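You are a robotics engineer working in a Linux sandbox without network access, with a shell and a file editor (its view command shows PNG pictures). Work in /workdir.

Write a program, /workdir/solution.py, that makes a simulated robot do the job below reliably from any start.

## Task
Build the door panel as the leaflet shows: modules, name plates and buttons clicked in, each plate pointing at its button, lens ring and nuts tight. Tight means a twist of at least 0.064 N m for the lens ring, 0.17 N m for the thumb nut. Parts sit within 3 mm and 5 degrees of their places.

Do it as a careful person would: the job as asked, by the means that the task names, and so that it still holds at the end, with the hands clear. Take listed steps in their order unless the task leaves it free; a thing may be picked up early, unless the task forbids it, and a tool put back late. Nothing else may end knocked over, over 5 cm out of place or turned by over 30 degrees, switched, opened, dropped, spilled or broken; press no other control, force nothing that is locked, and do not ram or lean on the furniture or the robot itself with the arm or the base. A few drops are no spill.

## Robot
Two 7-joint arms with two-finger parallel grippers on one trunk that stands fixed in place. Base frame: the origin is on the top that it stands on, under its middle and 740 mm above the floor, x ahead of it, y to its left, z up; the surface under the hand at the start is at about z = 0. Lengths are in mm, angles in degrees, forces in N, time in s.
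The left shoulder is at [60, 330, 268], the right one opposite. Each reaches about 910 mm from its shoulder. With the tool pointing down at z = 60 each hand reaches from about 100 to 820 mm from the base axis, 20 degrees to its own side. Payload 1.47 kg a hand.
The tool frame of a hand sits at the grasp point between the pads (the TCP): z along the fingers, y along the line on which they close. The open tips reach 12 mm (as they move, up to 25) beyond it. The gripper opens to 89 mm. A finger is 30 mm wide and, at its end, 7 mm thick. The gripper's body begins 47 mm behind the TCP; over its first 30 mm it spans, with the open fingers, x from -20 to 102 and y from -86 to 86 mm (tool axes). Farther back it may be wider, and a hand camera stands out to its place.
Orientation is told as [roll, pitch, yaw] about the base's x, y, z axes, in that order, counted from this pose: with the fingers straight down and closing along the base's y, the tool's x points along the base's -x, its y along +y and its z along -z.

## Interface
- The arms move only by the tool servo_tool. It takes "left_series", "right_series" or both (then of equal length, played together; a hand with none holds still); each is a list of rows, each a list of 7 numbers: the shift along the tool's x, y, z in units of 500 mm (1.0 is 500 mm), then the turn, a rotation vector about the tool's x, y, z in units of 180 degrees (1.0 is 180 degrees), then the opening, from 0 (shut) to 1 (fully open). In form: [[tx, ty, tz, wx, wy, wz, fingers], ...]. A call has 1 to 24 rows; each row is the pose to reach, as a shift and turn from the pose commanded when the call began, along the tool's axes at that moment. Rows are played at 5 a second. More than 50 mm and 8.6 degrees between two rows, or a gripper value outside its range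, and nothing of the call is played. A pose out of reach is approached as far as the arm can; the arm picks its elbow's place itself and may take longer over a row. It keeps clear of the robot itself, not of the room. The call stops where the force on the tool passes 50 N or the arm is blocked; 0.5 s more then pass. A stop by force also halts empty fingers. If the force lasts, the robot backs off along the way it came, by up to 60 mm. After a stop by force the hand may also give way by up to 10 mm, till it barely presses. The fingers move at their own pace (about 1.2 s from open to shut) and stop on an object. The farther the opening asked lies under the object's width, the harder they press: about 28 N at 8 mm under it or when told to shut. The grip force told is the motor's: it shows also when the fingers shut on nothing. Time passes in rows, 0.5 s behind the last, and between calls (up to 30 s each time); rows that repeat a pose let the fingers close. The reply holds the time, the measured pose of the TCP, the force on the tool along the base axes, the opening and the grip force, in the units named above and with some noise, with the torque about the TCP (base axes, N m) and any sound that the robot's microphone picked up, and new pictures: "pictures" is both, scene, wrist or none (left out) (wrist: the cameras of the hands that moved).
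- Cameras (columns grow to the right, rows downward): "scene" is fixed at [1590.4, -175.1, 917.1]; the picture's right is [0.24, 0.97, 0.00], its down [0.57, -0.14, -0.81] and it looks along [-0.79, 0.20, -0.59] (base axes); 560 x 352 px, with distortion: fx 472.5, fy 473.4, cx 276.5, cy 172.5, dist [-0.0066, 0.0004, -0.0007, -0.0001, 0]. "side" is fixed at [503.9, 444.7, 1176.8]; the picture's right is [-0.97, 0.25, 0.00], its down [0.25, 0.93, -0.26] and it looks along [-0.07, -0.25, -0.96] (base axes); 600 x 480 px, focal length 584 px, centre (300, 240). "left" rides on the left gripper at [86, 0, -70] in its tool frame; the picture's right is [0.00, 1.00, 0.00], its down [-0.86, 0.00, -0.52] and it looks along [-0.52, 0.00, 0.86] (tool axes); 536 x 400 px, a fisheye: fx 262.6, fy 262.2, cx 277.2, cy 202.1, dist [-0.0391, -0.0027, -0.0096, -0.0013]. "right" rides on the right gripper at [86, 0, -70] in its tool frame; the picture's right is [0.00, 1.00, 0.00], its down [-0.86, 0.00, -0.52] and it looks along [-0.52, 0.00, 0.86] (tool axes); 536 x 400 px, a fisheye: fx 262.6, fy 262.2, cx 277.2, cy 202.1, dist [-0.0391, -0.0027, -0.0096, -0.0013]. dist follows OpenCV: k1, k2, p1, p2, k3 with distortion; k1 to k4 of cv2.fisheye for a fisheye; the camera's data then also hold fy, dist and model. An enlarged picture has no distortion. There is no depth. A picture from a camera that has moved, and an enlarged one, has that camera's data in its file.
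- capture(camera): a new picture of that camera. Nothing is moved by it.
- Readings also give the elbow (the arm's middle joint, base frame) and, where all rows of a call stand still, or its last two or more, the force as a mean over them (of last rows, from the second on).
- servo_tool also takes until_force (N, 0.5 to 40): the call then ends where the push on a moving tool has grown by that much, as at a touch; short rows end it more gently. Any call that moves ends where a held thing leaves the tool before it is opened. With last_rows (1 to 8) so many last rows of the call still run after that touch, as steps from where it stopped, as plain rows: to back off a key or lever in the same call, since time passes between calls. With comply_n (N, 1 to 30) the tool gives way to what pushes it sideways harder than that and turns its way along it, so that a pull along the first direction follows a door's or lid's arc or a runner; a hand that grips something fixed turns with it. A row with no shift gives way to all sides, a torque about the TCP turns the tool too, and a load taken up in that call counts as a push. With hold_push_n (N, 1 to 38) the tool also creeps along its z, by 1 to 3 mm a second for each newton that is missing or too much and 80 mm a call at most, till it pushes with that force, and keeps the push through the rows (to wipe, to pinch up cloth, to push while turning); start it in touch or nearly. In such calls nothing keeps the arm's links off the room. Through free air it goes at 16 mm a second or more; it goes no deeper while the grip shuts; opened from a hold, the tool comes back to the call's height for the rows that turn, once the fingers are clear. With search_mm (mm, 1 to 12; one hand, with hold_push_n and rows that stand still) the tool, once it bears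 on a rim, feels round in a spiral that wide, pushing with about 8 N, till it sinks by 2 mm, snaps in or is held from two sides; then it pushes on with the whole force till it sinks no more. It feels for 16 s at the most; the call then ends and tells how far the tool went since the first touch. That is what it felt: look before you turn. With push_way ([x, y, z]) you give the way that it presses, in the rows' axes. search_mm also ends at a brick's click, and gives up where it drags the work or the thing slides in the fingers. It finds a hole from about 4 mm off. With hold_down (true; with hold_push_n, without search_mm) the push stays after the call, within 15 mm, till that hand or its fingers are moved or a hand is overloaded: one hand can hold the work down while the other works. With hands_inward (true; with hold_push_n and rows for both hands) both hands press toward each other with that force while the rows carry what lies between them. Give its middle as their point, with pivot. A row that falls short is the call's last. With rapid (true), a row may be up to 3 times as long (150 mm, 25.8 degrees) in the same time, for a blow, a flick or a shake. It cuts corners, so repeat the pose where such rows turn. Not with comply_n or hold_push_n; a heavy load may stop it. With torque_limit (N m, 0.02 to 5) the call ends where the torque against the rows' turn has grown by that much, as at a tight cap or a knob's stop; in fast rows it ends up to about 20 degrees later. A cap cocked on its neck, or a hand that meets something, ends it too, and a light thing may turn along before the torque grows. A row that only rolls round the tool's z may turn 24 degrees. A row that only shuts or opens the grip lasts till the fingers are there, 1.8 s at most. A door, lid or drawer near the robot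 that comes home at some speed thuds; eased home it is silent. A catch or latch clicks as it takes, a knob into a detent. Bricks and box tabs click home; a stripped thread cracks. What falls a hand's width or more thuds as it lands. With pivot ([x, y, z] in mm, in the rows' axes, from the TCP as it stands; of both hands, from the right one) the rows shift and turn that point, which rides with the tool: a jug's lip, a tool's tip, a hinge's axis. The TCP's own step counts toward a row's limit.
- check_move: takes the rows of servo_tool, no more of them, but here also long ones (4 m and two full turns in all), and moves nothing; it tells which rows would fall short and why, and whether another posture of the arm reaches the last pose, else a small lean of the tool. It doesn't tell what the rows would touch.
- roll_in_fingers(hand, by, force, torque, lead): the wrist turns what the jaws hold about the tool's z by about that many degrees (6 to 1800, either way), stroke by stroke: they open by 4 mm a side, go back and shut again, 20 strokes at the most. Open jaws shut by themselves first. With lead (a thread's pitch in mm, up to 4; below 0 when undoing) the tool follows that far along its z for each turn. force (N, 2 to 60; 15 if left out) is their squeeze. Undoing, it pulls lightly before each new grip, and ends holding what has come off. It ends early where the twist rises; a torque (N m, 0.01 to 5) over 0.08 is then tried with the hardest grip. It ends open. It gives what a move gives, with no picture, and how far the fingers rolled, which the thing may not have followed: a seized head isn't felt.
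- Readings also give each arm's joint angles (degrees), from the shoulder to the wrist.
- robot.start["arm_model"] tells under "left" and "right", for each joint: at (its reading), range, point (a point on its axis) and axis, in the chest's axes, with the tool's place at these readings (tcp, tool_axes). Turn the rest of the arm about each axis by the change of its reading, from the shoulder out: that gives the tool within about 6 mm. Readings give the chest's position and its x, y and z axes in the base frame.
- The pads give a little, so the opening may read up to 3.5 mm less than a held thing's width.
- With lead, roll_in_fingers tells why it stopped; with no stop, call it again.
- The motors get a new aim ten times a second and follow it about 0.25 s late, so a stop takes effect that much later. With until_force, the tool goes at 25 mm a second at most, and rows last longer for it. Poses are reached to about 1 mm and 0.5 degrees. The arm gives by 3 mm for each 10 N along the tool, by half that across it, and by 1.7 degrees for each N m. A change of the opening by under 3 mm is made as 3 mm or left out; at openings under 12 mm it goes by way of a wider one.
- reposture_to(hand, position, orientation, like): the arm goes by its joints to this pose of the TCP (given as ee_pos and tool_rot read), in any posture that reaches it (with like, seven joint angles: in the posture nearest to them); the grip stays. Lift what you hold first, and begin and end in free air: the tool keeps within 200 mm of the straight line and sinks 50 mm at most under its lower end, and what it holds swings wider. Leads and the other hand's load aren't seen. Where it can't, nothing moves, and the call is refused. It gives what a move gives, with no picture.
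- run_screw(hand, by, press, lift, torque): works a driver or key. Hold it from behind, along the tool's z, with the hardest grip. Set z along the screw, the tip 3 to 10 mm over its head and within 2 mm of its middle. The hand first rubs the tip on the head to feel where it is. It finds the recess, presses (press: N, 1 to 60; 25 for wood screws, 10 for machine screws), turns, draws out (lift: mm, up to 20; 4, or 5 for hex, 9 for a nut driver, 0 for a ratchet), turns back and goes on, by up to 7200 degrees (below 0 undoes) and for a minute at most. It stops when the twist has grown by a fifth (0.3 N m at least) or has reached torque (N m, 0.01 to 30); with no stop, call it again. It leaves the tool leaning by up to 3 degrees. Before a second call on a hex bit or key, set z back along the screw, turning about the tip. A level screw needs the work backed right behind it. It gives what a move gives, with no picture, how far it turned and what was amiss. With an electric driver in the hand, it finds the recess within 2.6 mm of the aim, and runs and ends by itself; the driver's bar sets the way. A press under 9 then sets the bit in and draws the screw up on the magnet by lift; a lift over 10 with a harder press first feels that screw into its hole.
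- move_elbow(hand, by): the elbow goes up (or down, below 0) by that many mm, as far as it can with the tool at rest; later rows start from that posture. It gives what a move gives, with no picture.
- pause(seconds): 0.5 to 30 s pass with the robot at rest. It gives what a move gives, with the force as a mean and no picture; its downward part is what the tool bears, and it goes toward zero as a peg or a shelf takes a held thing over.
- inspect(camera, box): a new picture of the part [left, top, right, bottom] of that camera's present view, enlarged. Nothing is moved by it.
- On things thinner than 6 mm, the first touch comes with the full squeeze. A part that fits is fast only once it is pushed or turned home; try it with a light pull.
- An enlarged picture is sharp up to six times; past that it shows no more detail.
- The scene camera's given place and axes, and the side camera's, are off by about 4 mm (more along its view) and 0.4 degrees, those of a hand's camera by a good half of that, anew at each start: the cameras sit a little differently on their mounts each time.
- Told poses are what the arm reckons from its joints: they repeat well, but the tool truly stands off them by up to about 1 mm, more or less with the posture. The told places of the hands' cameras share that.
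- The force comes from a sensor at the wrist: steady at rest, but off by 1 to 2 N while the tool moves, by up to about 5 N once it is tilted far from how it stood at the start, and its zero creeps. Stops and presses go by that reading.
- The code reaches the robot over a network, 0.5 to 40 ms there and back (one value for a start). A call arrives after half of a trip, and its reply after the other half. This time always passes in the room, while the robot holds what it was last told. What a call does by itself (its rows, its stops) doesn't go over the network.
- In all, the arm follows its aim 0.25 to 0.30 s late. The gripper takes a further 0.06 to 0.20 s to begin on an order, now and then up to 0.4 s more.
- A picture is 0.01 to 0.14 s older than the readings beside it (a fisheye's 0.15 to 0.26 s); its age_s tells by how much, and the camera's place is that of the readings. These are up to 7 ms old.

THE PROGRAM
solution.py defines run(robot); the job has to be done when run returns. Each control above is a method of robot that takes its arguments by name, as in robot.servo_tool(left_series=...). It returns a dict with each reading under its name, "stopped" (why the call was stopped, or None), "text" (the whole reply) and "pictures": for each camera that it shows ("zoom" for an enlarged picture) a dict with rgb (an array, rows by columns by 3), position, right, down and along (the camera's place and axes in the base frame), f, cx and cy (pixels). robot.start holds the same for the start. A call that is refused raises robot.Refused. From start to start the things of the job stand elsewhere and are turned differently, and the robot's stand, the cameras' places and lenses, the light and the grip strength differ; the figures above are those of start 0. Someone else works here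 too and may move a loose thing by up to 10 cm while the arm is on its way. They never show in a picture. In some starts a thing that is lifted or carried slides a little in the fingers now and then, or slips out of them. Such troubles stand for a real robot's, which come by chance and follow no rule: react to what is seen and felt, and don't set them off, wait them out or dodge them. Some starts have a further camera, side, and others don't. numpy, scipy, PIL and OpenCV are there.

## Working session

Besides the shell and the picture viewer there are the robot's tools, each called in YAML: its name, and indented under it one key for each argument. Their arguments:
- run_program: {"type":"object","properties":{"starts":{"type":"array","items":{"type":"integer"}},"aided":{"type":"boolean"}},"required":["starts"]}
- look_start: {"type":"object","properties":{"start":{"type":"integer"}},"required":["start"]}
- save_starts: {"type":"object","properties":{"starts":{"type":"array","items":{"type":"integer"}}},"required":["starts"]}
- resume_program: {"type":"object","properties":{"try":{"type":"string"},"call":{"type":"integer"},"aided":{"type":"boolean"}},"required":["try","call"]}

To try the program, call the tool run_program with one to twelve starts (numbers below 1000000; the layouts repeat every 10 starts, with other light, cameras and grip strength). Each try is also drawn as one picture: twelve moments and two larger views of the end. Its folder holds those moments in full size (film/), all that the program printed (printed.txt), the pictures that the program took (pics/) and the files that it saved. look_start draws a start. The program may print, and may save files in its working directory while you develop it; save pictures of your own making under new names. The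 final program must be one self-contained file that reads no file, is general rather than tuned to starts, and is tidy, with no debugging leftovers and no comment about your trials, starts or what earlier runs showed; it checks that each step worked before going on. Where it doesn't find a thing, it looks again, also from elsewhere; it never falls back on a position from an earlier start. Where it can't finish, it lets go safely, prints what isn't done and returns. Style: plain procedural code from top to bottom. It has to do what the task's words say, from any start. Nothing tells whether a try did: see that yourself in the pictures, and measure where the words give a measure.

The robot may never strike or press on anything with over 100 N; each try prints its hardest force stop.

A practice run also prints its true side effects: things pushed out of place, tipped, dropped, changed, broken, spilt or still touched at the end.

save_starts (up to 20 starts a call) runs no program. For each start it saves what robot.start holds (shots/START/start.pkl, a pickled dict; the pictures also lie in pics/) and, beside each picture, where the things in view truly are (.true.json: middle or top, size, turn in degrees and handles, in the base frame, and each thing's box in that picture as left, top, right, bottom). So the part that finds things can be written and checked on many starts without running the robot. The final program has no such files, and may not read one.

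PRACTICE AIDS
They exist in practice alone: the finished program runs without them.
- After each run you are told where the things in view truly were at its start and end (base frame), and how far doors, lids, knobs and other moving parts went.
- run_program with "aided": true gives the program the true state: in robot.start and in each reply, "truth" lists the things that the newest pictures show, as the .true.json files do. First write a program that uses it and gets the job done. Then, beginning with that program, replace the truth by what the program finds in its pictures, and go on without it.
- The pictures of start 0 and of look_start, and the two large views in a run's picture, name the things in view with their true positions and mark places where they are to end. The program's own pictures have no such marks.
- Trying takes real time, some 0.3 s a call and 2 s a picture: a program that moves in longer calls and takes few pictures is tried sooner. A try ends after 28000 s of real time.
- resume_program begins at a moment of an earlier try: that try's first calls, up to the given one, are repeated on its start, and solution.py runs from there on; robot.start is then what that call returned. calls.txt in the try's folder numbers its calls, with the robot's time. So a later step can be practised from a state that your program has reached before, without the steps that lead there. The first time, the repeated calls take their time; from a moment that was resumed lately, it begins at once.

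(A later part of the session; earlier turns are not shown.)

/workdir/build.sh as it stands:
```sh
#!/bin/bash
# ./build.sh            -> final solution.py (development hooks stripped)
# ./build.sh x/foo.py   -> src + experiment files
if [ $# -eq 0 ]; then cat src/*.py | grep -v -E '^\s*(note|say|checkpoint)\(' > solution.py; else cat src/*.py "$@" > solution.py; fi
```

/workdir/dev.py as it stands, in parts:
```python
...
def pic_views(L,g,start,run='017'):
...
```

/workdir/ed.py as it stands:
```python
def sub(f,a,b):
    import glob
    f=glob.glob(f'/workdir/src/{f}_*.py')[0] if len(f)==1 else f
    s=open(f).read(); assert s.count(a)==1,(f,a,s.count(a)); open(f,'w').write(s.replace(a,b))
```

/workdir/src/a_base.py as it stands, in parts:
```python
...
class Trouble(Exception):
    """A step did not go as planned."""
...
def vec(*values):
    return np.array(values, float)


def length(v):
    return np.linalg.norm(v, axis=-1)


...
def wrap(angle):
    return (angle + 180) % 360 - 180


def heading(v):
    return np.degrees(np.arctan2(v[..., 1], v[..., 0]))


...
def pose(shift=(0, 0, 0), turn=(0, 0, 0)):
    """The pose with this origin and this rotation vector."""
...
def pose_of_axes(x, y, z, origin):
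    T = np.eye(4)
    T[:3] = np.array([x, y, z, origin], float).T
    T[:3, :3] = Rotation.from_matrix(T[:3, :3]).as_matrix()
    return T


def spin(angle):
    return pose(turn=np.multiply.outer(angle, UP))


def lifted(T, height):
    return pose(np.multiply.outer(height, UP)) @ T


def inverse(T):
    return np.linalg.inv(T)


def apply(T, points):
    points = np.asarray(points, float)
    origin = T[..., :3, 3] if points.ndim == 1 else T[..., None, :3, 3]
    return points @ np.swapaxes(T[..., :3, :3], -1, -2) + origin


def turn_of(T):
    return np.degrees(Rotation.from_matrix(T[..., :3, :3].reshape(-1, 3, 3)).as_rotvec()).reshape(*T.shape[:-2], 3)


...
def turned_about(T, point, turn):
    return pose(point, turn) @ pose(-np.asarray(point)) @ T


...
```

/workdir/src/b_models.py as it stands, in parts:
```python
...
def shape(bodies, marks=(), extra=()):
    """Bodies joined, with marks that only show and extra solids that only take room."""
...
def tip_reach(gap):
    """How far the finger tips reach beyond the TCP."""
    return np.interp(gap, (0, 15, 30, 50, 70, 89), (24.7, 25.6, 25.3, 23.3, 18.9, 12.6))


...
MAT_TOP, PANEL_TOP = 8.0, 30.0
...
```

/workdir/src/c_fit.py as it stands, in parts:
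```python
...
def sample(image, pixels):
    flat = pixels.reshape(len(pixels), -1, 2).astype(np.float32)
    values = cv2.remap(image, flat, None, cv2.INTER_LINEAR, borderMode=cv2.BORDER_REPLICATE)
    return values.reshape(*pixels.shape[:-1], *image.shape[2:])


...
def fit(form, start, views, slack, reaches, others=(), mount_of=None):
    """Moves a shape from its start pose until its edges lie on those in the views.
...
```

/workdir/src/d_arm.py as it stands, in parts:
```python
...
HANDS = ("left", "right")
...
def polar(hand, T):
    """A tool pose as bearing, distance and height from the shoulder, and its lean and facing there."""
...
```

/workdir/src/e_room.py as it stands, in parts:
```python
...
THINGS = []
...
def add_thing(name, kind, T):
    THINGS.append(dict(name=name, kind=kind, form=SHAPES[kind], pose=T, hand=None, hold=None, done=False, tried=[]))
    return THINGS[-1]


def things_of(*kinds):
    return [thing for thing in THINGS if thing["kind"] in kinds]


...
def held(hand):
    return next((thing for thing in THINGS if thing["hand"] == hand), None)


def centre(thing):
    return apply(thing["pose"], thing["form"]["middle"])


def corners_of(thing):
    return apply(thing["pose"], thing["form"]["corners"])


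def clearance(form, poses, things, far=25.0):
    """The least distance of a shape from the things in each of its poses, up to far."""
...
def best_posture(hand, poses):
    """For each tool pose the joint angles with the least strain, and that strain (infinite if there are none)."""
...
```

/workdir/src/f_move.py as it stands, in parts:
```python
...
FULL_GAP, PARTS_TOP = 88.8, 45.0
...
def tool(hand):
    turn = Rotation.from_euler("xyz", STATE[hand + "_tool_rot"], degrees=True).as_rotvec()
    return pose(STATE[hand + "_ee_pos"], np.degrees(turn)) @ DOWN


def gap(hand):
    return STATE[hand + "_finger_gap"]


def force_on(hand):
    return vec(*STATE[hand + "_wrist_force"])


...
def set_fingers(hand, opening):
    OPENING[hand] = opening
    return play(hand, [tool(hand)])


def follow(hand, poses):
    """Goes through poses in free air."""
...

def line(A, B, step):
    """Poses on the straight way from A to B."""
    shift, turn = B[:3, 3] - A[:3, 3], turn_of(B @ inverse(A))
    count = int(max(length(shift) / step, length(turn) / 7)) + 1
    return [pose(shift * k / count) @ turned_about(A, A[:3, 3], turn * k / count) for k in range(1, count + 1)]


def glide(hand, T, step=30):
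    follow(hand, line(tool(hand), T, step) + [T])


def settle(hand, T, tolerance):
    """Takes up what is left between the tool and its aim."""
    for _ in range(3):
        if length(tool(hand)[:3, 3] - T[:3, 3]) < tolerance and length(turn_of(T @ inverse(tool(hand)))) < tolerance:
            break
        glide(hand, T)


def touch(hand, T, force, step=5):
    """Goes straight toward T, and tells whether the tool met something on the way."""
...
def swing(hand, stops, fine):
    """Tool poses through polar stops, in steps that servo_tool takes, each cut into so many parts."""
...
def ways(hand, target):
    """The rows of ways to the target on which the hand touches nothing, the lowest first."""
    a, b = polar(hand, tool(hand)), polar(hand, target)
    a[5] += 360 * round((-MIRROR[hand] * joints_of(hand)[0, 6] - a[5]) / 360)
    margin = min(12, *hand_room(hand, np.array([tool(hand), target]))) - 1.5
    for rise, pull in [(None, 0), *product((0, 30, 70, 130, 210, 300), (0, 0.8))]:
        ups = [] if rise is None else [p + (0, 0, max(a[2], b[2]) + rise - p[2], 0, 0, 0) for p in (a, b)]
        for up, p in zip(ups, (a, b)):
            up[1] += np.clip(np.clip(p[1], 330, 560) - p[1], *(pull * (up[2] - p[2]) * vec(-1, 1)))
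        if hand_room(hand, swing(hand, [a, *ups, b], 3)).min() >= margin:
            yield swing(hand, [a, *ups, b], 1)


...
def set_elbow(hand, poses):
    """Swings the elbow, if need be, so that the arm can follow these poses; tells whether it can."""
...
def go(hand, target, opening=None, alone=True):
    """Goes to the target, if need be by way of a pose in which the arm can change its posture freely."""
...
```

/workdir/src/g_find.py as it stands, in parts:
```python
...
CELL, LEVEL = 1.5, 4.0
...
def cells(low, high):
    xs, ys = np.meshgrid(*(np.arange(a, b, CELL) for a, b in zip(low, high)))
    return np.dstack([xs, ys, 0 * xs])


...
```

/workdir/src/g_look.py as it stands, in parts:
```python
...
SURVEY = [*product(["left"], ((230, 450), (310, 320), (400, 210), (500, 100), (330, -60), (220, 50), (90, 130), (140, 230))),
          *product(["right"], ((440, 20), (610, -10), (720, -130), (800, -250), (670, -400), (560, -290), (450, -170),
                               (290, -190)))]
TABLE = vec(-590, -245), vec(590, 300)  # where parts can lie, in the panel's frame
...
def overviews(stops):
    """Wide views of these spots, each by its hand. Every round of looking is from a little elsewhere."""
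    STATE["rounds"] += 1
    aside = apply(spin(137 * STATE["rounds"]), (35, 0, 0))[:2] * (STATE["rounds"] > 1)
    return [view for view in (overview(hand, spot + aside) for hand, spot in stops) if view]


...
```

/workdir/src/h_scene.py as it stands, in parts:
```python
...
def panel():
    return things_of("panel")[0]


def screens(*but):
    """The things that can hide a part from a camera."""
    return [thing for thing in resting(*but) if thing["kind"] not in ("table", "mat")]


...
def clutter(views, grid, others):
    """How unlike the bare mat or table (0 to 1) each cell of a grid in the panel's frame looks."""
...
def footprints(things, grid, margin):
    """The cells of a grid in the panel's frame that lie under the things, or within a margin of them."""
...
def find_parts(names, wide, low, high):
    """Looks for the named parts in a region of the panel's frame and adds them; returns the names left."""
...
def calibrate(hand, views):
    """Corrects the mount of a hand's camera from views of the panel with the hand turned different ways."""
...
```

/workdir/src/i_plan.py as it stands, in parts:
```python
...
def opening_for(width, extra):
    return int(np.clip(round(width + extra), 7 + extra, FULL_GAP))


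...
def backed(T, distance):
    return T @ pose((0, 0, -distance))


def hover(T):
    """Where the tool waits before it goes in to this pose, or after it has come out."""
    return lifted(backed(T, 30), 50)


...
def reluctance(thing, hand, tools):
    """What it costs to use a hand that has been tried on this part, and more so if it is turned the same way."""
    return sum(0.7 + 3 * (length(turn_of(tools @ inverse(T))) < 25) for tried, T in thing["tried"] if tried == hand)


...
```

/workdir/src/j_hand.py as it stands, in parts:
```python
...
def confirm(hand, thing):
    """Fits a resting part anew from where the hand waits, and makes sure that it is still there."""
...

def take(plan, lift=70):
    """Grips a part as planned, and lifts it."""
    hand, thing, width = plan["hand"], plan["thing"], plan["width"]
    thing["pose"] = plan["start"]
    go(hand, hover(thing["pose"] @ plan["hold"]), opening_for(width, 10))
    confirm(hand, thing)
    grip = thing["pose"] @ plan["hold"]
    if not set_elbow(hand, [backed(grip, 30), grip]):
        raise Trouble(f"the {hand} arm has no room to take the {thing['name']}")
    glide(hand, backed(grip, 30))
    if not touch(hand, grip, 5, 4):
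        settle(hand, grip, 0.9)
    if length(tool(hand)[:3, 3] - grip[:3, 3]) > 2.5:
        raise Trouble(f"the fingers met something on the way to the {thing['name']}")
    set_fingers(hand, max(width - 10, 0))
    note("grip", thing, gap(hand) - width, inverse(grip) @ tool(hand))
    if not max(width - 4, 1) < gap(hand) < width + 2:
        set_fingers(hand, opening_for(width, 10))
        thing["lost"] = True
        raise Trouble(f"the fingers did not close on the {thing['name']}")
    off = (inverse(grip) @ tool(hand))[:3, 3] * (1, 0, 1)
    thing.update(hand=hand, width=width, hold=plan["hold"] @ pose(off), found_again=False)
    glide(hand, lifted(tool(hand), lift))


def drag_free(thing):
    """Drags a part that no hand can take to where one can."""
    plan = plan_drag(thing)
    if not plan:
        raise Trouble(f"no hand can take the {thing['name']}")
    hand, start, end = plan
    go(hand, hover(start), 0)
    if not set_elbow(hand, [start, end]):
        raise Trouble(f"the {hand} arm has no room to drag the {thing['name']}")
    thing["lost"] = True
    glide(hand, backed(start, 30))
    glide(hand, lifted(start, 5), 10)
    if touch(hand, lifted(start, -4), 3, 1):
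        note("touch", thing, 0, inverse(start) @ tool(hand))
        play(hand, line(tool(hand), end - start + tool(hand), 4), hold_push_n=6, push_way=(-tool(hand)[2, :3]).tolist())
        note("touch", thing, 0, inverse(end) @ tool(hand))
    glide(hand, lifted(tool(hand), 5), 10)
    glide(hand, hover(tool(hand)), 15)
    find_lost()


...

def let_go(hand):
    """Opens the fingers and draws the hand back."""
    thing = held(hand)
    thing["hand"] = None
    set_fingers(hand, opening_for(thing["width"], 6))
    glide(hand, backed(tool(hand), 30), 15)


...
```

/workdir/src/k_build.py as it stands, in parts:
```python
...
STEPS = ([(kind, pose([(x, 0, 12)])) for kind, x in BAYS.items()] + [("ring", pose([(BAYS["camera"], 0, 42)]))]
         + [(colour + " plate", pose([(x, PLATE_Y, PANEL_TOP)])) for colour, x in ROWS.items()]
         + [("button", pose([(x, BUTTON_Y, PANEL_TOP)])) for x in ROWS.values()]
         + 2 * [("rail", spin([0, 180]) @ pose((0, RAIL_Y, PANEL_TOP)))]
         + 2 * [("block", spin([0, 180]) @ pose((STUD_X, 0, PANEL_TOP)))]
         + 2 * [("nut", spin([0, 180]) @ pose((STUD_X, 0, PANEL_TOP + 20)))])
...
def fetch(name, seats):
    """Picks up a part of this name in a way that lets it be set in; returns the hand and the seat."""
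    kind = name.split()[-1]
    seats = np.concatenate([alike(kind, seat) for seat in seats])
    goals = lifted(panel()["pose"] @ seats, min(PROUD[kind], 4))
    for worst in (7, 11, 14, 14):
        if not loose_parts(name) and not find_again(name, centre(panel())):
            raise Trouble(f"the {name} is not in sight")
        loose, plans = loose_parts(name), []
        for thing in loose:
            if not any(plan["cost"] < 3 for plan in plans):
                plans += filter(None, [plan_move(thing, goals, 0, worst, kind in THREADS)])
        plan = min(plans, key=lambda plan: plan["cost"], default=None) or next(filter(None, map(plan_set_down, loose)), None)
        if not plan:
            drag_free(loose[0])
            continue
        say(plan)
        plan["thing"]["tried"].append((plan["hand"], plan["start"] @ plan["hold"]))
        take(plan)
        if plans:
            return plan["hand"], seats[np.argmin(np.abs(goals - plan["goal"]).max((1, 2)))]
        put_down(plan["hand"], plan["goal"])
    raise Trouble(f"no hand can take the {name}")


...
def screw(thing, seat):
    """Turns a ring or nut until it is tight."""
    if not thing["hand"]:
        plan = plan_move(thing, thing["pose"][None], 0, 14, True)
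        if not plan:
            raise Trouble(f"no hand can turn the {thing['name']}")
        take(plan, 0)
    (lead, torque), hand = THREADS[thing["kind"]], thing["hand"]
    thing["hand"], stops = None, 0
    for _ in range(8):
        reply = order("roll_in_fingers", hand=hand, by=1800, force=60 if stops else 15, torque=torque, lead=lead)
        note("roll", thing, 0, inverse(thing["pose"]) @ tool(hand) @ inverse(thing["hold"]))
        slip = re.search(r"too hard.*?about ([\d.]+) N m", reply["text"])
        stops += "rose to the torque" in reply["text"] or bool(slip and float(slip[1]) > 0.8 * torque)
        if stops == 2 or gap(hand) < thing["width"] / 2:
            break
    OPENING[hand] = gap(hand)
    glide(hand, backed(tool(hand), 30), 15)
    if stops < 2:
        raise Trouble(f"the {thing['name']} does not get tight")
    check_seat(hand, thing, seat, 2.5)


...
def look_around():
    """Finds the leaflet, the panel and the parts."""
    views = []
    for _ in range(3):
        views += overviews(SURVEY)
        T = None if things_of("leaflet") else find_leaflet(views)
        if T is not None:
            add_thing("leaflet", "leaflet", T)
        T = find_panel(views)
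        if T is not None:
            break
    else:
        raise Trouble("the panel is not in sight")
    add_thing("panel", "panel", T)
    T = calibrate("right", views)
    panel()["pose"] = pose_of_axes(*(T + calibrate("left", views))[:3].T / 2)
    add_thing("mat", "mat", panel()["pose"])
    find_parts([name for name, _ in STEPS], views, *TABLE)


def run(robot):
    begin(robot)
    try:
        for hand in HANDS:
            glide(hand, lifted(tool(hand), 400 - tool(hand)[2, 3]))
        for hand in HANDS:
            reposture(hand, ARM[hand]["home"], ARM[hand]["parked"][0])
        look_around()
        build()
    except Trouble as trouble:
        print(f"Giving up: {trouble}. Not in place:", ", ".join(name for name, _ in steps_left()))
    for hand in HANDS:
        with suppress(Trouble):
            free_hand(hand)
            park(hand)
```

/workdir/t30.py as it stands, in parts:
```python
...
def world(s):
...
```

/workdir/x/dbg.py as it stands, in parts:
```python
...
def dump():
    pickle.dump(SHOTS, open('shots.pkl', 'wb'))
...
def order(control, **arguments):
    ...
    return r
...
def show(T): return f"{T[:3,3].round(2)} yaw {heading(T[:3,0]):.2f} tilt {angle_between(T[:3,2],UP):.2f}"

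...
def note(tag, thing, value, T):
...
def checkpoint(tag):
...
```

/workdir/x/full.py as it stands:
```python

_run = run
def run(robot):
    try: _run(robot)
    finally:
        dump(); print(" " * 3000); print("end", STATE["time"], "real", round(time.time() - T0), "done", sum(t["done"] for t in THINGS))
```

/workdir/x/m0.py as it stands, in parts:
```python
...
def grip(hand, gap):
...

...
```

View /workdir/v/a.png

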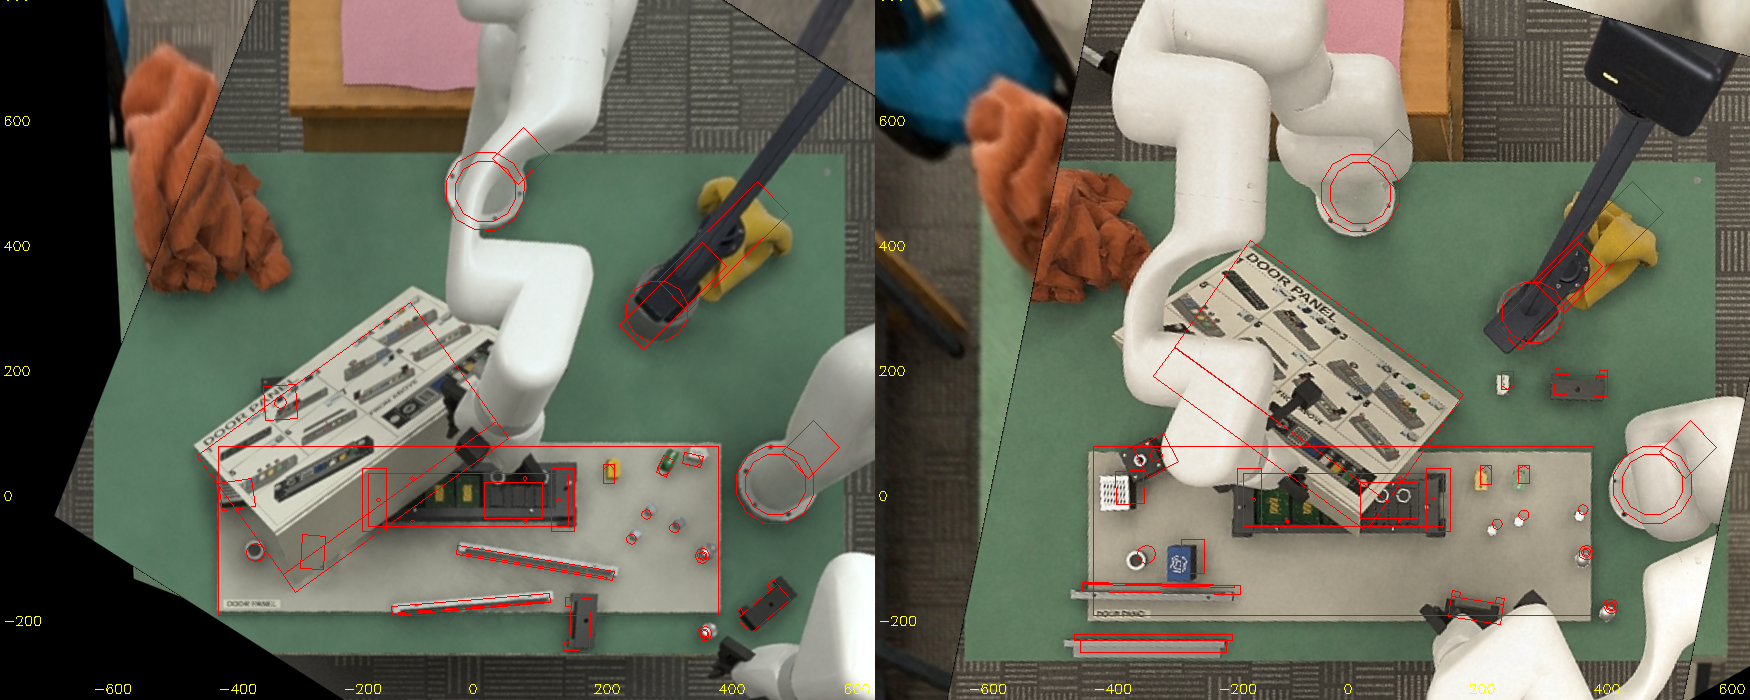

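```bash
cd /workdir && cat > src/jj_leaflet.py <<'EOF'


# ---------------------------------------------------------------- a leaflet that lies in the way
# The leaflet's stand may have toppled onto the chassis, where it lies like a tent. It is then
# taken by its ridge, set down behind the panel, and put back when the panel is built.

RIDGE_WIDTH, BALANCE = 58, vec(0, 104, -40)
RIDGE_HOLDS = pose((0, -5.8, 0), (-120, 0, 0)) @ pose((0, 0, 50 - tip_reach(RIDGE_WIDTH))) @ spin([0, 180])
EAVES = np.concatenate([np.linspace((-210, y, z), (210, y, z), 200) for y, z in ((302, -3), (95, -166.5))])


def floor_under(points):
    """The height of the table, the mat or the panel with its parts under each point."""
    back, floor = inverse(panel()["pose"]), 0
    local = apply(back, points)[..., :2]
    for thing in things_of("mat", "panel") + [thing for thing in THINGS if thing["done"]]:
        for corners in (apply(back @ thing["pose"], body["corners"]) for body in thing["form"]["solids"]):
            inside = np.all((local > corners.min(0)[:2]) & (local < corners.max(0)[:2]), -1)
            floor = np.maximum(floor, inside * (corners[:, 2].max() + MAT_TOP))
    return floor


def come_to_rest(T):
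    """The pose in which the leaflet lies lowest when it is let down from about this one."""
    poses = turned_about(T, apply(T, BALANCE), list(product(range(-20, 21), range(-20, 21), [0])))
    eaves = apply(poses, EAVES)
    poses = lifted(poses, (floor_under(eaves) - eaves[..., 2]).max(1))
    return poses[np.argmin(apply(poses, BALANCE)[:, 2])]


def places_aside(leaflet, views):
    """Free places for the leaflet behind the panel, the roomiest first."""
    form, grid = leaflet["form"], cells((-450, 90), (350, 500))
    taken = ndimage.binary_opening(clutter(views, grid, screens()) > 0.5, np.ones((6, 6)))
    room = np.minimum(ndimage.distance_transform_edt(~taken) * CELL, 50).astype(np.float32)
    flat = inverse(panel()["pose"]) @ come_to_rest(pose(apply(panel()["pose"], (0, 600, 0)) - centre(leaflet)) @ leaflet["pose"])
    flat = pose(-apply(flat, BALANCE) * (1, 1, 0)) @ flat
    x, y, turn = np.array(list(product(range(-200, 101, 20), range(200, 341, 10), range(-90, 91, 10))), float).T
    poses = pose(np.c_[x, y, 0 * x]) @ spin(turn) @ flat
    under = apply(poses, np.linspace(*EAVES.reshape(2, -1, 3)[:, np.r_[0:200:10, -1]], 12).reshape(-1, 3))
    costs = -under[..., 1].min(1) - 2 * sample(room, (under - grid[0, 0])[..., :2] / CELL).min(1)
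    behind = (under[..., 1].min(1) > 100) & (under[..., 1].max(1) < 490)
    poses = panel()["pose"] @ poses[behind][np.argsort(costs[behind])]
    return poses[clearance(form, poses, things_of("trunk", "column")) > 15]


def carry_leaflet(leaflet, goals):
    """Takes the leaflet by its ridge and lets it down at the first of the goals that a hand reaches."""
    for goal in goals[:40]:
        tools = np.array([lifted(T, height) @ RIDGE_HOLDS for T in (leaflet["pose"], goal) for height in (0, 80)])
        costs = [best_posture(hand, tools.reshape(-1, 4, 4))[1].reshape(4, -1).max(0) + reluctance(leaflet, hand, tools[0])
                 for hand in HANDS]
        if np.min(costs) < np.inf:
            break
    else:
        raise Trouble("no hand can move the leaflet")
    which, k = np.unravel_index(np.argmin(costs), np.shape(costs))
    hand = HANDS[which]
    leaflet["tried"].append((hand, tools[0, k]))
    go(hand, hover(tools[0, k]), FULL_GAP)
    grip(hand, leaflet, RIDGE_HOLDS[k], RIDGE_WIDTH, 24)
    note("ridge", leaflet, gap(hand), pose(force_on(hand)))
    glide(hand, lifted(tool(hand), 15), 3)
    note("ridge", leaflet, gap(hand), pose(force_on(hand)))
    glide(hand, lifted(tool(hand), 70), 8)
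    note("ridge", leaflet, gap(hand), pose(force_on(hand)))
    above = lifted(goal, max(corners_of(leaflet)[:, 2].min() - apply(goal, EAVES)[:, 2].min(), 80))
    follow(hand, line(tool(hand), above @ leaflet["hold"], 10, 2))
    note("ridge", leaflet, gap(hand), pose(force_on(hand)))
    glide(hand, lifted(goal, 25) @ leaflet["hold"], 8)
    touch(hand, lifted(goal, -15) @ leaflet["hold"], 2, 2)
    note("touch", leaflet, gap(hand), inverse(goal) @ leaflet["pose"])
    let_go(hand, 24)
    leaflet["pose"] = goal
    glide(hand, lifted(tool(hand), 50))
EOF
python3 - <<'EOF'
from ed import sub
s=open('src/j_hand.py').read()
a=s.index('def take('); b=s.index('def drag_free')
s=s[:a]+'''def grip(hand, thing, hold, width, spare=10):
    """Goes in from where the hand waits, and closes the fingers on a thing."""
    aim = thing["pose"] @ hold
    if not set_elbow(hand, [backed(aim, 30), aim]):
        raise Trouble(f"the {hand} arm has no room to take the {thing['name']}")
    glide(hand, backed(aim, 30))
    if not touch(hand, aim, 5, 4):
        settle(hand, aim, 0.9)
    if length(tool(hand)[:3, 3] - aim[:3, 3]) > 2.5:
        raise Trouble(f"the fingers met something on the way to the {thing['name']}")
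    set_fingers(hand, max(width - spare, 0))
    note("grip", thing, gap(hand) - width, inverse(aim) @ tool(hand))
    if not max(width - 0.4 * spare, 1) < gap(hand) < width + 0.4 * spare - 2:
        set_fingers(hand, opening_for(width, spare))
        thing["lost"] = True
        raise Trouble(f"the fingers did not close on the {thing['name']}")
    off = (inverse(aim) @ tool(hand))[:3, 3] * (1, 0, 1)
    thing.update(hand=hand, width=width, hold=hold @ pose(off), found_again=False)


def take(plan):
    """Grips a part as planned."""
    hand, thing = plan["hand"], plan["thing"]
    thing["pose"] = plan["start"]
    go(hand, hover(thing["pose"] @ plan["hold"]), opening_for(plan["width"], 10))
    confirm(hand, thing)
    grip(hand, thing, plan["hold"], plan["width"])


'''+s[b:]
open('src/j_hand.py','w').write(s)
sub('k','        take(plan)\n','        take(plan)\n        glide(plan["hand"], lifted(tool(plan["hand"]), 70))\n')
sub('k','take(plan, 0)','take(plan)')
sub('j','def let_go(hand):','def let_go(hand, spare=6):'); sub('j','opening_for(thing["width"], 6))','opening_for(thing["width"], spare))')
sub('f','def line(A, B, step):','def line(A, B, step, angle=7):'); sub('f','length(turn) / 7)) + 1','length(turn) / angle)) + 1')
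EOF
ls src; cat > t51.py <<'EOF'
from t30 import *
ims=[]
for s in (5,8):
    L,g=world(s); keep=L.THINGS[:]; V=pic_views(L,g,30+s); L.THINGS[:]=[t for t in keep if t['kind'] not in L.RESTS or t['kind']=='panel']
    P=L.panel()['pose']; lf=L.things_of('leaflet')[0]; t0=time.time()
    G=L.places_aside(lf,V); print(len(G),time.time()-t0); print((L.inverse(P)@G[0]).round(2)[:3]); print('eaves z',L.apply(lf['pose'],L.EAVES[[0,199,200,399]])[:,2].round(), L.apply(G[0],L.EAVES[[0,199,200,399]])[:,2].round())
    R=L.come_to_rest(lf['pose']); print('rest',(R-lf['pose'])[:3,3].round(1),L.turn_of(R@L.inverse(lf['pose'])).round(1))
    for T in (lf['pose'],G[0]):
        for h in L.HANDS: print(h,L.polar(h,T@L.RIDGE_HOLDS).round().tolist(),L.best_posture(h,T@L.RIDGE_HOLDS)[1].round(1),L.best_posture(h,L.lifted(T,80)@L.RIDGE_HOLDS)[1].round(1))
    grid=L.cells((-450,-200),(450,550)); c=L.clutter(V,grid,L.screens()); im=cv2.cvtColor((c*255).astype(np.uint8),cv2.COLOR_GRAY2BGR)
    for t in keep+[dict(lf,pose=G[0])]:
        if t['kind']!='table':
            for b in t['form']['solids']: cv2.polylines(im,[cv2.convexHull(((L.apply(L.inverse(P)@t['pose'],b['corners'])-grid[0,0])[:,:2]/L.CELL).astype(np.int32))],True,(0,0,255) if any(t is k for k in keep) else (0,255,0),1)
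    ims.append(im[::-1])
cv2.imwrite('v/a.png',np.hstack(ims))
EOF
python3 t51.py
```

```text
a_base.py
b_models.py
c_fit.py
d_arm.py
e_room.py
f_move.py
g_find.py
g_look.py
h_scene.py
i_plan.py
j_hand.py
jj_leaflet.py
k_build.py
87 0.8217601776123047
[[   1.      0.06    0.05 -203.76]
 [  -0.07    0.78    0.62  193.26]
 [  -0.     -0.62    0.79  182.51]]
eaves z [37. 36. 41. 40.] [ 2.  0.  2. -0.]
rest [ -1.7 -10.4  -5.2] [ 6. -1. -0.]
left [[-43.0, 621.0, 207.0, -17.0, -12.0, -146.0], [-43.0, 621.0, 207.0, -17.0, -12.0, 34.0]] [2.1 0. ] [2.1 0. ]
right [[27.0, 510.0, 207.0, -17.0, 12.0, 144.0], [27.0, 510.0, 207.0, -17.0, 12.0, -36.0]] [0.9 0. ] [1. 0.]
left [[-59.0, 716.0, 168.0, -21.0, -4.0, -170.0], [-59.0, 716.0, 168.0, -21.0, -4.0, 10.0]] [4.7 1.7] [inf inf]
right [[7.0, 374.0, 168.0, -12.0, 18.0, 124.0], [7.0, 374.0, 168.0, -12.0, 18.0, -56.0]] [0.1 0. ] [0.2 0. ]
97 0.7923922538757324
[[   0.99    0.08    0.06 -186.03]
 [  -0.1     0.79    0.61  192.34]
 [   0.     -0.61    0.79  182.11]]
eaves z [ 3.  0. 41. 39.] [3. 4. 0. 0.]
rest [ 1.8 -1.8 -1.8] [1. 1. 0.]
left [[-55.0, 600.0, 200.0, -12.0, 6.0, 154.0], [-55.0, 600.0, 200.0, -12.0, 6.0, -26.0]] [1.4 0. ] [1.5 0. ]
right [[26.0, 387.0, 200.0, 4.0, 13.0, 73.0], [26.0, 387.0, 200.0, 4.0, 13.0, -107.0]] [0. 0.] [0. 0.]
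left [[-59.0, 701.0, 167.0, -22.0, -3.0, -171.0], [-59.0, 701.0, 167.0, -22.0, -3.0, 9.0]] [inf inf] [inf inf]
right [[9.0, 361.0, 167.0, -11.0, 19.0, 120.0], [9.0, 361.0, 167.0, -11.0, 19.0, -60.0]] [inf inf] [0.1 0. ]
```

View /workdir/v/a.png

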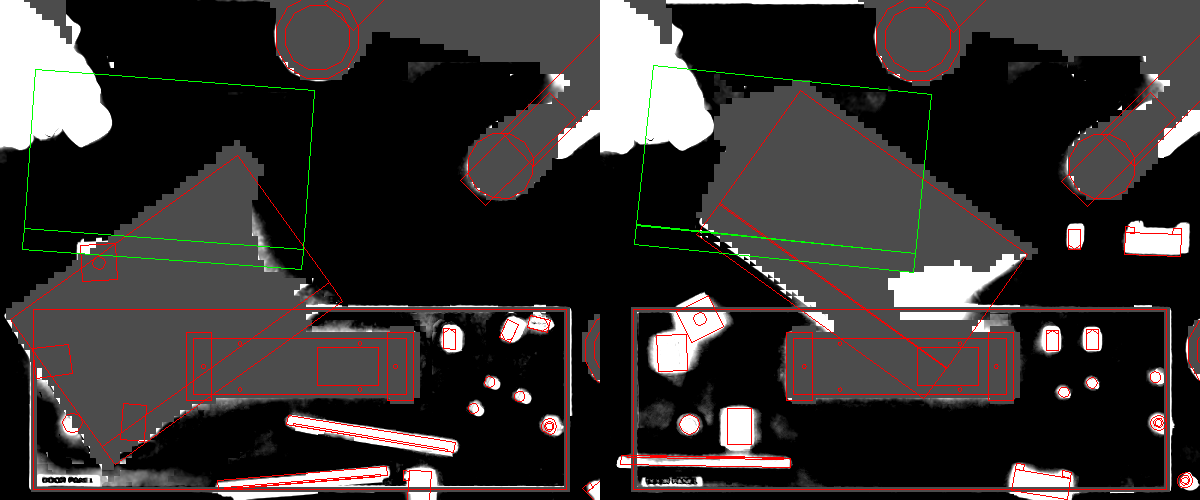

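```bash
cd /workdir && python3 - <<'EOF'
s=open('src/jj_leaflet.py').read()
a=s.index('def places_aside'); b=s.index('def carry_leaflet')
s=s[:a]+'''def places_aside(leaflet, views):
    """Free places for the leaflet behind the panel, the roomiest first."""
    grid = cells((-450, 95), (350, 500))
    taken = (clutter(views, grid, screens()) > 0.5) & ~footprints([leaflet], grid, 3)
    crowd = np.exp(-ndimage.distance_transform_edt(~ndimage.binary_opening(taken, np.ones((6, 6)))) * CELL / 20)
    flat = inverse(panel()["pose"]) @ come_to_rest(pose(apply(panel()["pose"], (0, 600, 0)) - centre(leaflet)) @ leaflet["pose"])
    flat = spin(-wrap(2 * heading(flat[:3, 0])) / 2) @ pose(-apply(flat, BALANCE) * (1, 1, 0)) @ flat
    x, y, turn = np.array(list(product(range(-200, 101, 20), range(160, 381, 5), range(-20, 21, 5))), float).T
    poses = pose(np.c_[x, y, 0 * x]) @ spin(turn) @ flat
    under = apply(poses, np.linspace(*EAVES.reshape(2, -1, 3)[:, np.r_[0:200:10, -1]], 12).reshape(-1, 3))
    costs = 0.2 * np.abs(x) - under[..., 1].min(1) + 2000 * sample(crowd, (under - grid[0, 0])[..., :2] / CELL).mean(1)
    behind = (under[..., 1].min(1) > 100) & (under[..., 1].max(1) < 490)
    poses = panel()["pose"] @ poses[behind][np.argsort(costs[behind])]
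    return poses[clearance(leaflet["form"], poses, things_of("trunk", "column")) > 15]


'''+s[b:]
open('src/jj_leaflet.py','w').write(s)
EOF
python3 t51.py | grep -v "^left"
```

```text
361 1.1839888095855713
[[  1.    -0.     0.     0.45]
 [  0.     0.79   0.62 178.13]
 [ -0.    -0.62   0.79 182.51]]
eaves z [37. 36. 41. 40.] [2. 0. 2. 0.]
rest [ -1.7 -10.4  -5.2] [ 6. -1. -0.]
right [[27.0, 510.0, 207.0, -17.0, 12.0, 144.0], [27.0, 510.0, 207.0, -17.0, 12.0, -36.0]] [0.9 0. ] [1. 0.]
right [[41.0, 311.0, 168.0, -2.0, 22.0, 95.0], [41.0, 311.0, 168.0, -2.0, 22.0, -85.0]] [inf inf] [0. 0.]
361 1.1610958576202393
[[  1.     0.    -0.    -0.11]
 [ -0.     0.79   0.61 172.02]
 [  0.    -0.61   0.79 182.11]]
eaves z [ 3.  0. 41. 39.] [ 3.  4. -0.  0.]
rest [ 1.8 -1.8 -1.8] [1. 1. 0.]
right [[26.0, 387.0, 200.0, 4.0, 13.0, 73.0], [26.0, 387.0, 200.0, 4.0, 13.0, -107.0]] [0. 0.] [0. 0.]
right [[40.0, 314.0, 167.0, -2.0, 22.0, 95.0], [40.0, 314.0, 167.0, -2.0, 22.0, -85.0]] [0. 0.] [0. 0.]
```

View /workdir/v/a.png

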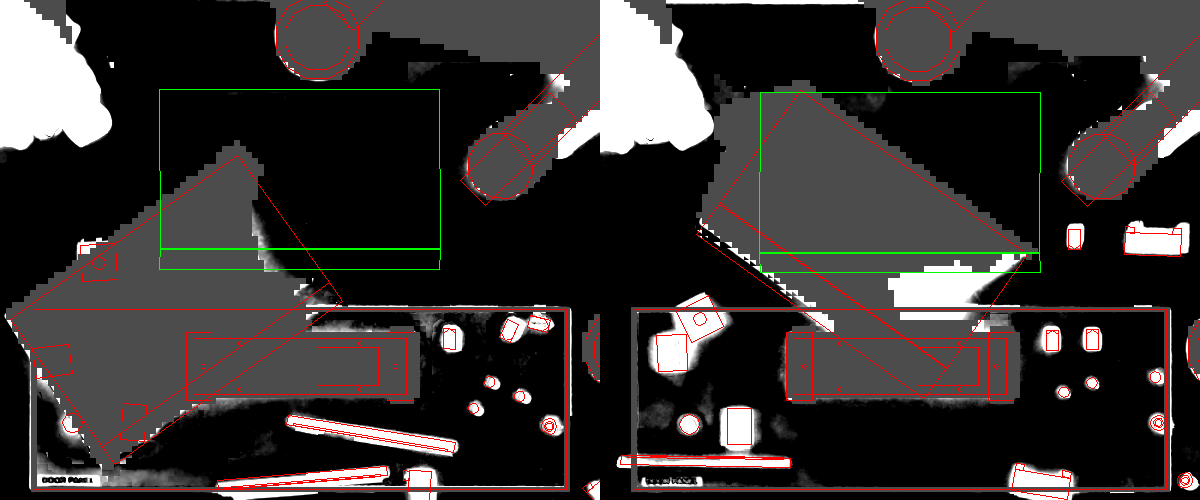

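```bash
cd /workdir && python3 - <<'EOF'
from ed import sub
F='/workdir/src/jj_leaflet.py'
sub(F,'''def carry_leaflet(leaflet, goals):''','''def ridge_costs(leaflet, T):
    """What it costs each hand to hold the ridge, either way round, while the leaflet lies in this pose or hangs over it."""
    now, leaflet["pose"] = leaflet["pose"], T
    costs = [np.maximum(*(best_posture(hand, lifted(T, height) @ RIDGE_HOLDS)[1] for height in (0, 80))) for hand in HANDS]
    leaflet["pose"] = now
    return np.array(costs)


def carry_leaflet(leaflet, goals):''')
s=open(F).read(); a=s.index('    for goal in goals[:40]'); b=s.index('    note("ridge"')
s=s[:a]+'''    tools = leaflet["pose"] @ RIDGE_HOLDS
    taking = ridge_costs(leaflet, leaflet["pose"]) + [reluctance(leaflet, hand, tools) + np.zeros(2) for hand in HANDS]
    for goal in goals[:40]:
        costs = taking + ridge_costs(leaflet, goal)
        if costs.min() < np.inf:
            break
    else:
        raise Trouble("no hand can move the leaflet")
    which, k = np.unravel_index(np.argmin(costs), costs.shape)
    hand = HANDS[which]
    leaflet["tried"].append((hand, tools[k]))
    go(hand, hover(tools[k]), FULL_GAP)
    grip(hand, leaflet, RIDGE_HOLDS[k], RIDGE_WIDTH, 24)
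'''+s[b:]
a=s.index('    above = lifted(goal'); b=s.index('    note("ridge"',a)
s=s[:a]+'    go(hand, lifted(goal, 80) @ leaflet["hold"])\n'+s[b:]
open(F,'w').write(s)
sub('f','yield swing(hand, [a, *ups, b], 1)','yield swing(hand, [a, *ups, b], 4 if held(hand) and held(hand)["kind"] == "leaflet" else 1)')
sub('j','thing.update(hand=hand, width=width,','thing.update(hand=hand, width=min(width, round(gap(hand) + 0.5)),')
s=open('src/k_build.py').read()
a=s.index('    add_thing("panel", "panel", T)'); b=s.index('def run(')
s=s[:a]+'''    add_thing("panel", "panel", T)
    add_thing("mat", "mat", T)
    for leaflet in things_of("leaflet"):
        if clearance(leaflet["form"], leaflet["pose"][None], [panel()])[0] < 20:
            leaflet["home"] = leaflet["pose"]
            carry_leaflet(leaflet, places_aside(leaflet, views))
            views = overviews(SURVEY)
            leaflet["pose"] = fit(leaflet["form"], leaflet["pose"], views, (8, 8, 8, 2, 2, 2), (12, 9, 6, 4, 3, 2, 2))
    T = calibrate("right", views)
    for thing in things_of("panel", "mat"):
        thing["pose"] = T
    T = pose_of_axes(*(T + calibrate("left", views))[:3].T / 2)
    for thing in things_of("panel", "mat"):
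        thing["pose"] = T
    find_parts([name for name, _ in STEPS], views, *TABLE)


'''+s[b:]
s=s.replace('''    T = calibrate("right", views)
    for thing in things_of("panel", "mat"):
        thing["pose"] = T
    T = pose_of_axes(*(T + calibrate("left", views))[:3].T / 2)
''','''    T = pose_of_axes(*(calibrate("right", views) + calibrate("left", views))[:3].T / 2)
''')
open('src/k_build.py','w').write(s)
EOF
cat > x/e21.py <<'EOF'

_cl = carry_leaflet
def carry_leaflet(leaflet, goals):
    checkpoint("leaflet"); pickle.dump(goals, open('goals.pkl', 'wb'))
    print("leaflet", show(leaflet["pose"]))
    try: _cl(leaflet, goals)
    finally: order("capture", camera="scene")
    raise Trouble("stop here")
_fo = follow
def follow(hand, poses):
    _fo(hand, poses)
    if held(hand): order("inspect", camera="scene", box=[60, 20, 360, 260])
EOF
./build.sh x/dbg.py x/e21.py x/full.py
```

```text
(no output)
```

run_program:
  starts: [5,8]

```text
start 5: the program ran to its end; ended at 95 s after 73 calls; force stops 0; side effects: none; picture: runs/032_start5/film.png
truly, at the start (base frame, mm): side rail middle [421.0, 149.0, 23.0], turned -54.0 degrees; end block middle [441.0, 266.0, 16.0], turned 133.0 degrees; side rail middle [541.0, 124.0, 23.0], turned -40.0 degrees; end block middle [212.0, 454.0, 10.0], turned 86.0 degrees; camera module middle [531.0, -320.0, 18.0], turned 139.0 degrees; speaker module middle [684.0, -264.0, 23.0], turned -127.0 degrees; reader module middle [662.0, -113.0, 23.0], turned 132.0 degrees; lens ring middle [728.0, -177.0, 14.0], turned 135.0 degrees; white name plate middle [126.0, 209.0, 16.0], turned 32.0 degrees; call button middle [285.0, 230.0, 16.0], turned -9.0 degrees; yellow name plate middle [237.0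, 131.0, 16.0], turned 135.0 degrees; call button middle [240.0, 219.0, 16.0], turned 135.0 degrees; green name plate middle [165.0, 185.0, 16.0], turned -68.0 degrees; call button middle [223.0, 266.0, 16.0], turned 148.0 degrees; thumb nut middle [223.0, 329.0, 16.0], turned 135.0 degrees; thumb nut middle [308.0, 420.0, 8.0], turned -113.0 degrees
truly, at the end (base frame, mm): side rail middle [421.0, 149.0, 23.0], turned -54.0 degrees; end block middle [441.0, 266.0, 16.0], turned 133.0 degrees; side rail middle [541.0, 124.0, 23.0], turned -40.0 degrees; end block middle [212.0, 454.0, 10.0], turned 86.0 degrees; camera module middle [531.0, -323.0, 18.0], turned 139.0 degrees; speaker module middle [684.0, -264.0, 23.0], turned -127.0 degrees; reader module middle [662.0, -113.0, 23.0], turned 132.0 degrees; lens ring middle [728.0, -177.0, 14.0], turned 135.0 degrees; white name plate middle [126.0, 209.0, 16.0], turned 32.0 degrees; call button middle [285.0, 230.0, 16.0], turned -9.0 degrees; yellow name plate middle [237.0, 131.0, 16.0], turned 135.0 degrees; call button middle [240.0, 219.0, 16.0], turned 135.0 degrees; green name plate middle [165.0, 185.0, 16.0], turned -68.0 degrees; call button middle [223.0, 266.0, 16.0], turned 148.0 degrees; thumb nut middle [223.0, 329.0, 16.0], turned 135.0 degrees; thumb nut middle [308.0, 420.0, 8.0], turned -113.0 degrees
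                                                                                                                                                                                                                                                                                                                                                                                                                                                                                                                                                                                                                                                                                                                                                                                                                                                                                                                                                                                                                                                                                                                                                                                                                                                                                                                                                                                                                                                                                                                                                                                                                                                                                                                                                                                                                                                                                                                                                                                                                                                                                                                                                                                                                                                                                                                                                                                                                                                                                                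                                                                           
end 94.6 real 83 done 0

start 8: the program ran to its end; ended at 94 s after 73 calls; force stops 0; side effects: none; picture: runs/032_start8/film.png
truly, at the start (base frame, mm): side rail middle [733.0, -108.0, 23.0], turned 134.0 degrees; end block middle [398.0, 270.0, 18.0], turned 36.0 degrees; side rail middle [804.0, -55.0, 7.0], turned -45.0 degrees; end block middle [25.0, 134.0, 10.0], turned 43.0 degrees; camera module middle [588.0, -265.0, 26.0], turned -108.0 degrees; speaker module middle [654.0, -258.0, 23.0], turned 137.0 degrees; reader module middle [661.0, -109.0, 23.0], turned 135.0 degrees; lens ring middle [711.0, -164.0, 14.0], turned 44.0 degrees; white name plate middle [106.0, 48.0, 8.0], turned -45.0 degrees; call button middle [280.0, 199.0, 16.0], turned 14.0 degrees; yellow name plate middle [237.0, 131.0, 16.0], turned 135.0 degrees; call button middle [240.0, 219.0, 16.0], turned 135.0 degrees; green name plate middle [194.0, 173.0, 16.0], turned 135.0 degrees; call button middle [167.0, 280.0, 16.0], turned -35.0 degrees; thumb nut middle [212.0, 332.0, 16.0], turned -137.0 degrees; thumb nut middle [245.0, 421.0, 8.0], turned -88.0 degrees
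truly, at the end (base frame, mm): side rail middle [733.0, -108.0, 23.0], turned 134.0 degrees; end block middle [398.0, 270.0, 18.0], turned 36.0 degrees; side rail middle [804.0, -55.0, 7.0], turned -45.0 degrees; end block middle [25.0, 134.0, 10.0], turned 43.0 degrees; camera module middle [588.0, -265.0, 26.0], turned -108.0 degrees; speaker module middle [654.0, -258.0, 23.0], turned 137.0 degrees; reader module middle [661.0, -109.0, 23.0], turned 135.0 degrees; lens ring middle [711.0, -164.0, 14.0], turned 44.0 degrees; white name plate middle [106.0, 48.0, 8.0], turned -45.0 degrees; call button middle [280.0, 199.0, 16.0], turned 14.0 degrees; yellow name plate middle [237.0, 131.0, 16.0], turned 135.0 degrees; call button middle [240.0, 219.0, 16.0], turned 135.0 degrees; green name plate middle [194.0, 173.0, 16.0], turned 135.0 degrees; call button middle [167.0, 280.0, 16.0], turned -35.0 degrees; thumb nut middle [212.0, 332.0, 16.0], turned -137.0 degrees; thumb nut middle [245.0, 421.0, 8.0], turned -88.0 degrees
                                                                                                                                                                                                                                                                                                                                                                                                                                                                                                                                                                                                                                                                                                                                                                                                                                                                                                                                                                                                                                                                                                                                                                                                                                                                                                                                                                                                      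                                                                                                                                                                                                                                                                                                                                                                                                                                                                                                                                                                                                                                                                                                                                                                                                                                                                                                                                                                                                                                                                                                                                                                     
end 93.6 real 85 done 0
```

```bash
cd /workdir && for s in 5 8; do grep -v "^ *$" runs/032_start$s/printed.txt | cut -c1-200; done; ls runs/032_start5/pics | grep png | tail -8
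```

```text
leaflet [512.47 -88.37 231.18] yaw 171.18 tilt 39.55
   80 grip -6.70 d[ 0.2  1.3 -1.4] r[-0.4  0.3  0.1] 
   80 ridge 51.30 d[ 0.  -0.5  2.6] r[0. 0. 0.] 
Giving up: the leaflet slipped out of the fingers. Not in place: camera, speaker, reader, ring, white plate, yellow plate, green plate, button, button, button, rail, rail, block, block, nut, nut
end 94.6 real 83 done 0
leaflet [ 407.45 -156.67  223.71] yaw 98.65 tilt 47.32
   80 grip -5.20 d[-0.1  0.5 -1.7] r[-0.1  0.2 -0.2] 
   80 ridge 52.80 d[ 0.  -1.2  2.3] r[0. 0. 0.] 
Giving up: the leaflet slipped out of the fingers. Not in place: camera, speaker, reader, ring, white plate, yellow plate, green plate, button, button, button, rail, rail, block, block, nut, nut
end 93.6 real 85 done 0
046_zoom.png
049_zoom.png
053_zoom.png
056_zoom.png
059_zoom.png
063_zoom.png
066_zoom.png
080_scene.png
```

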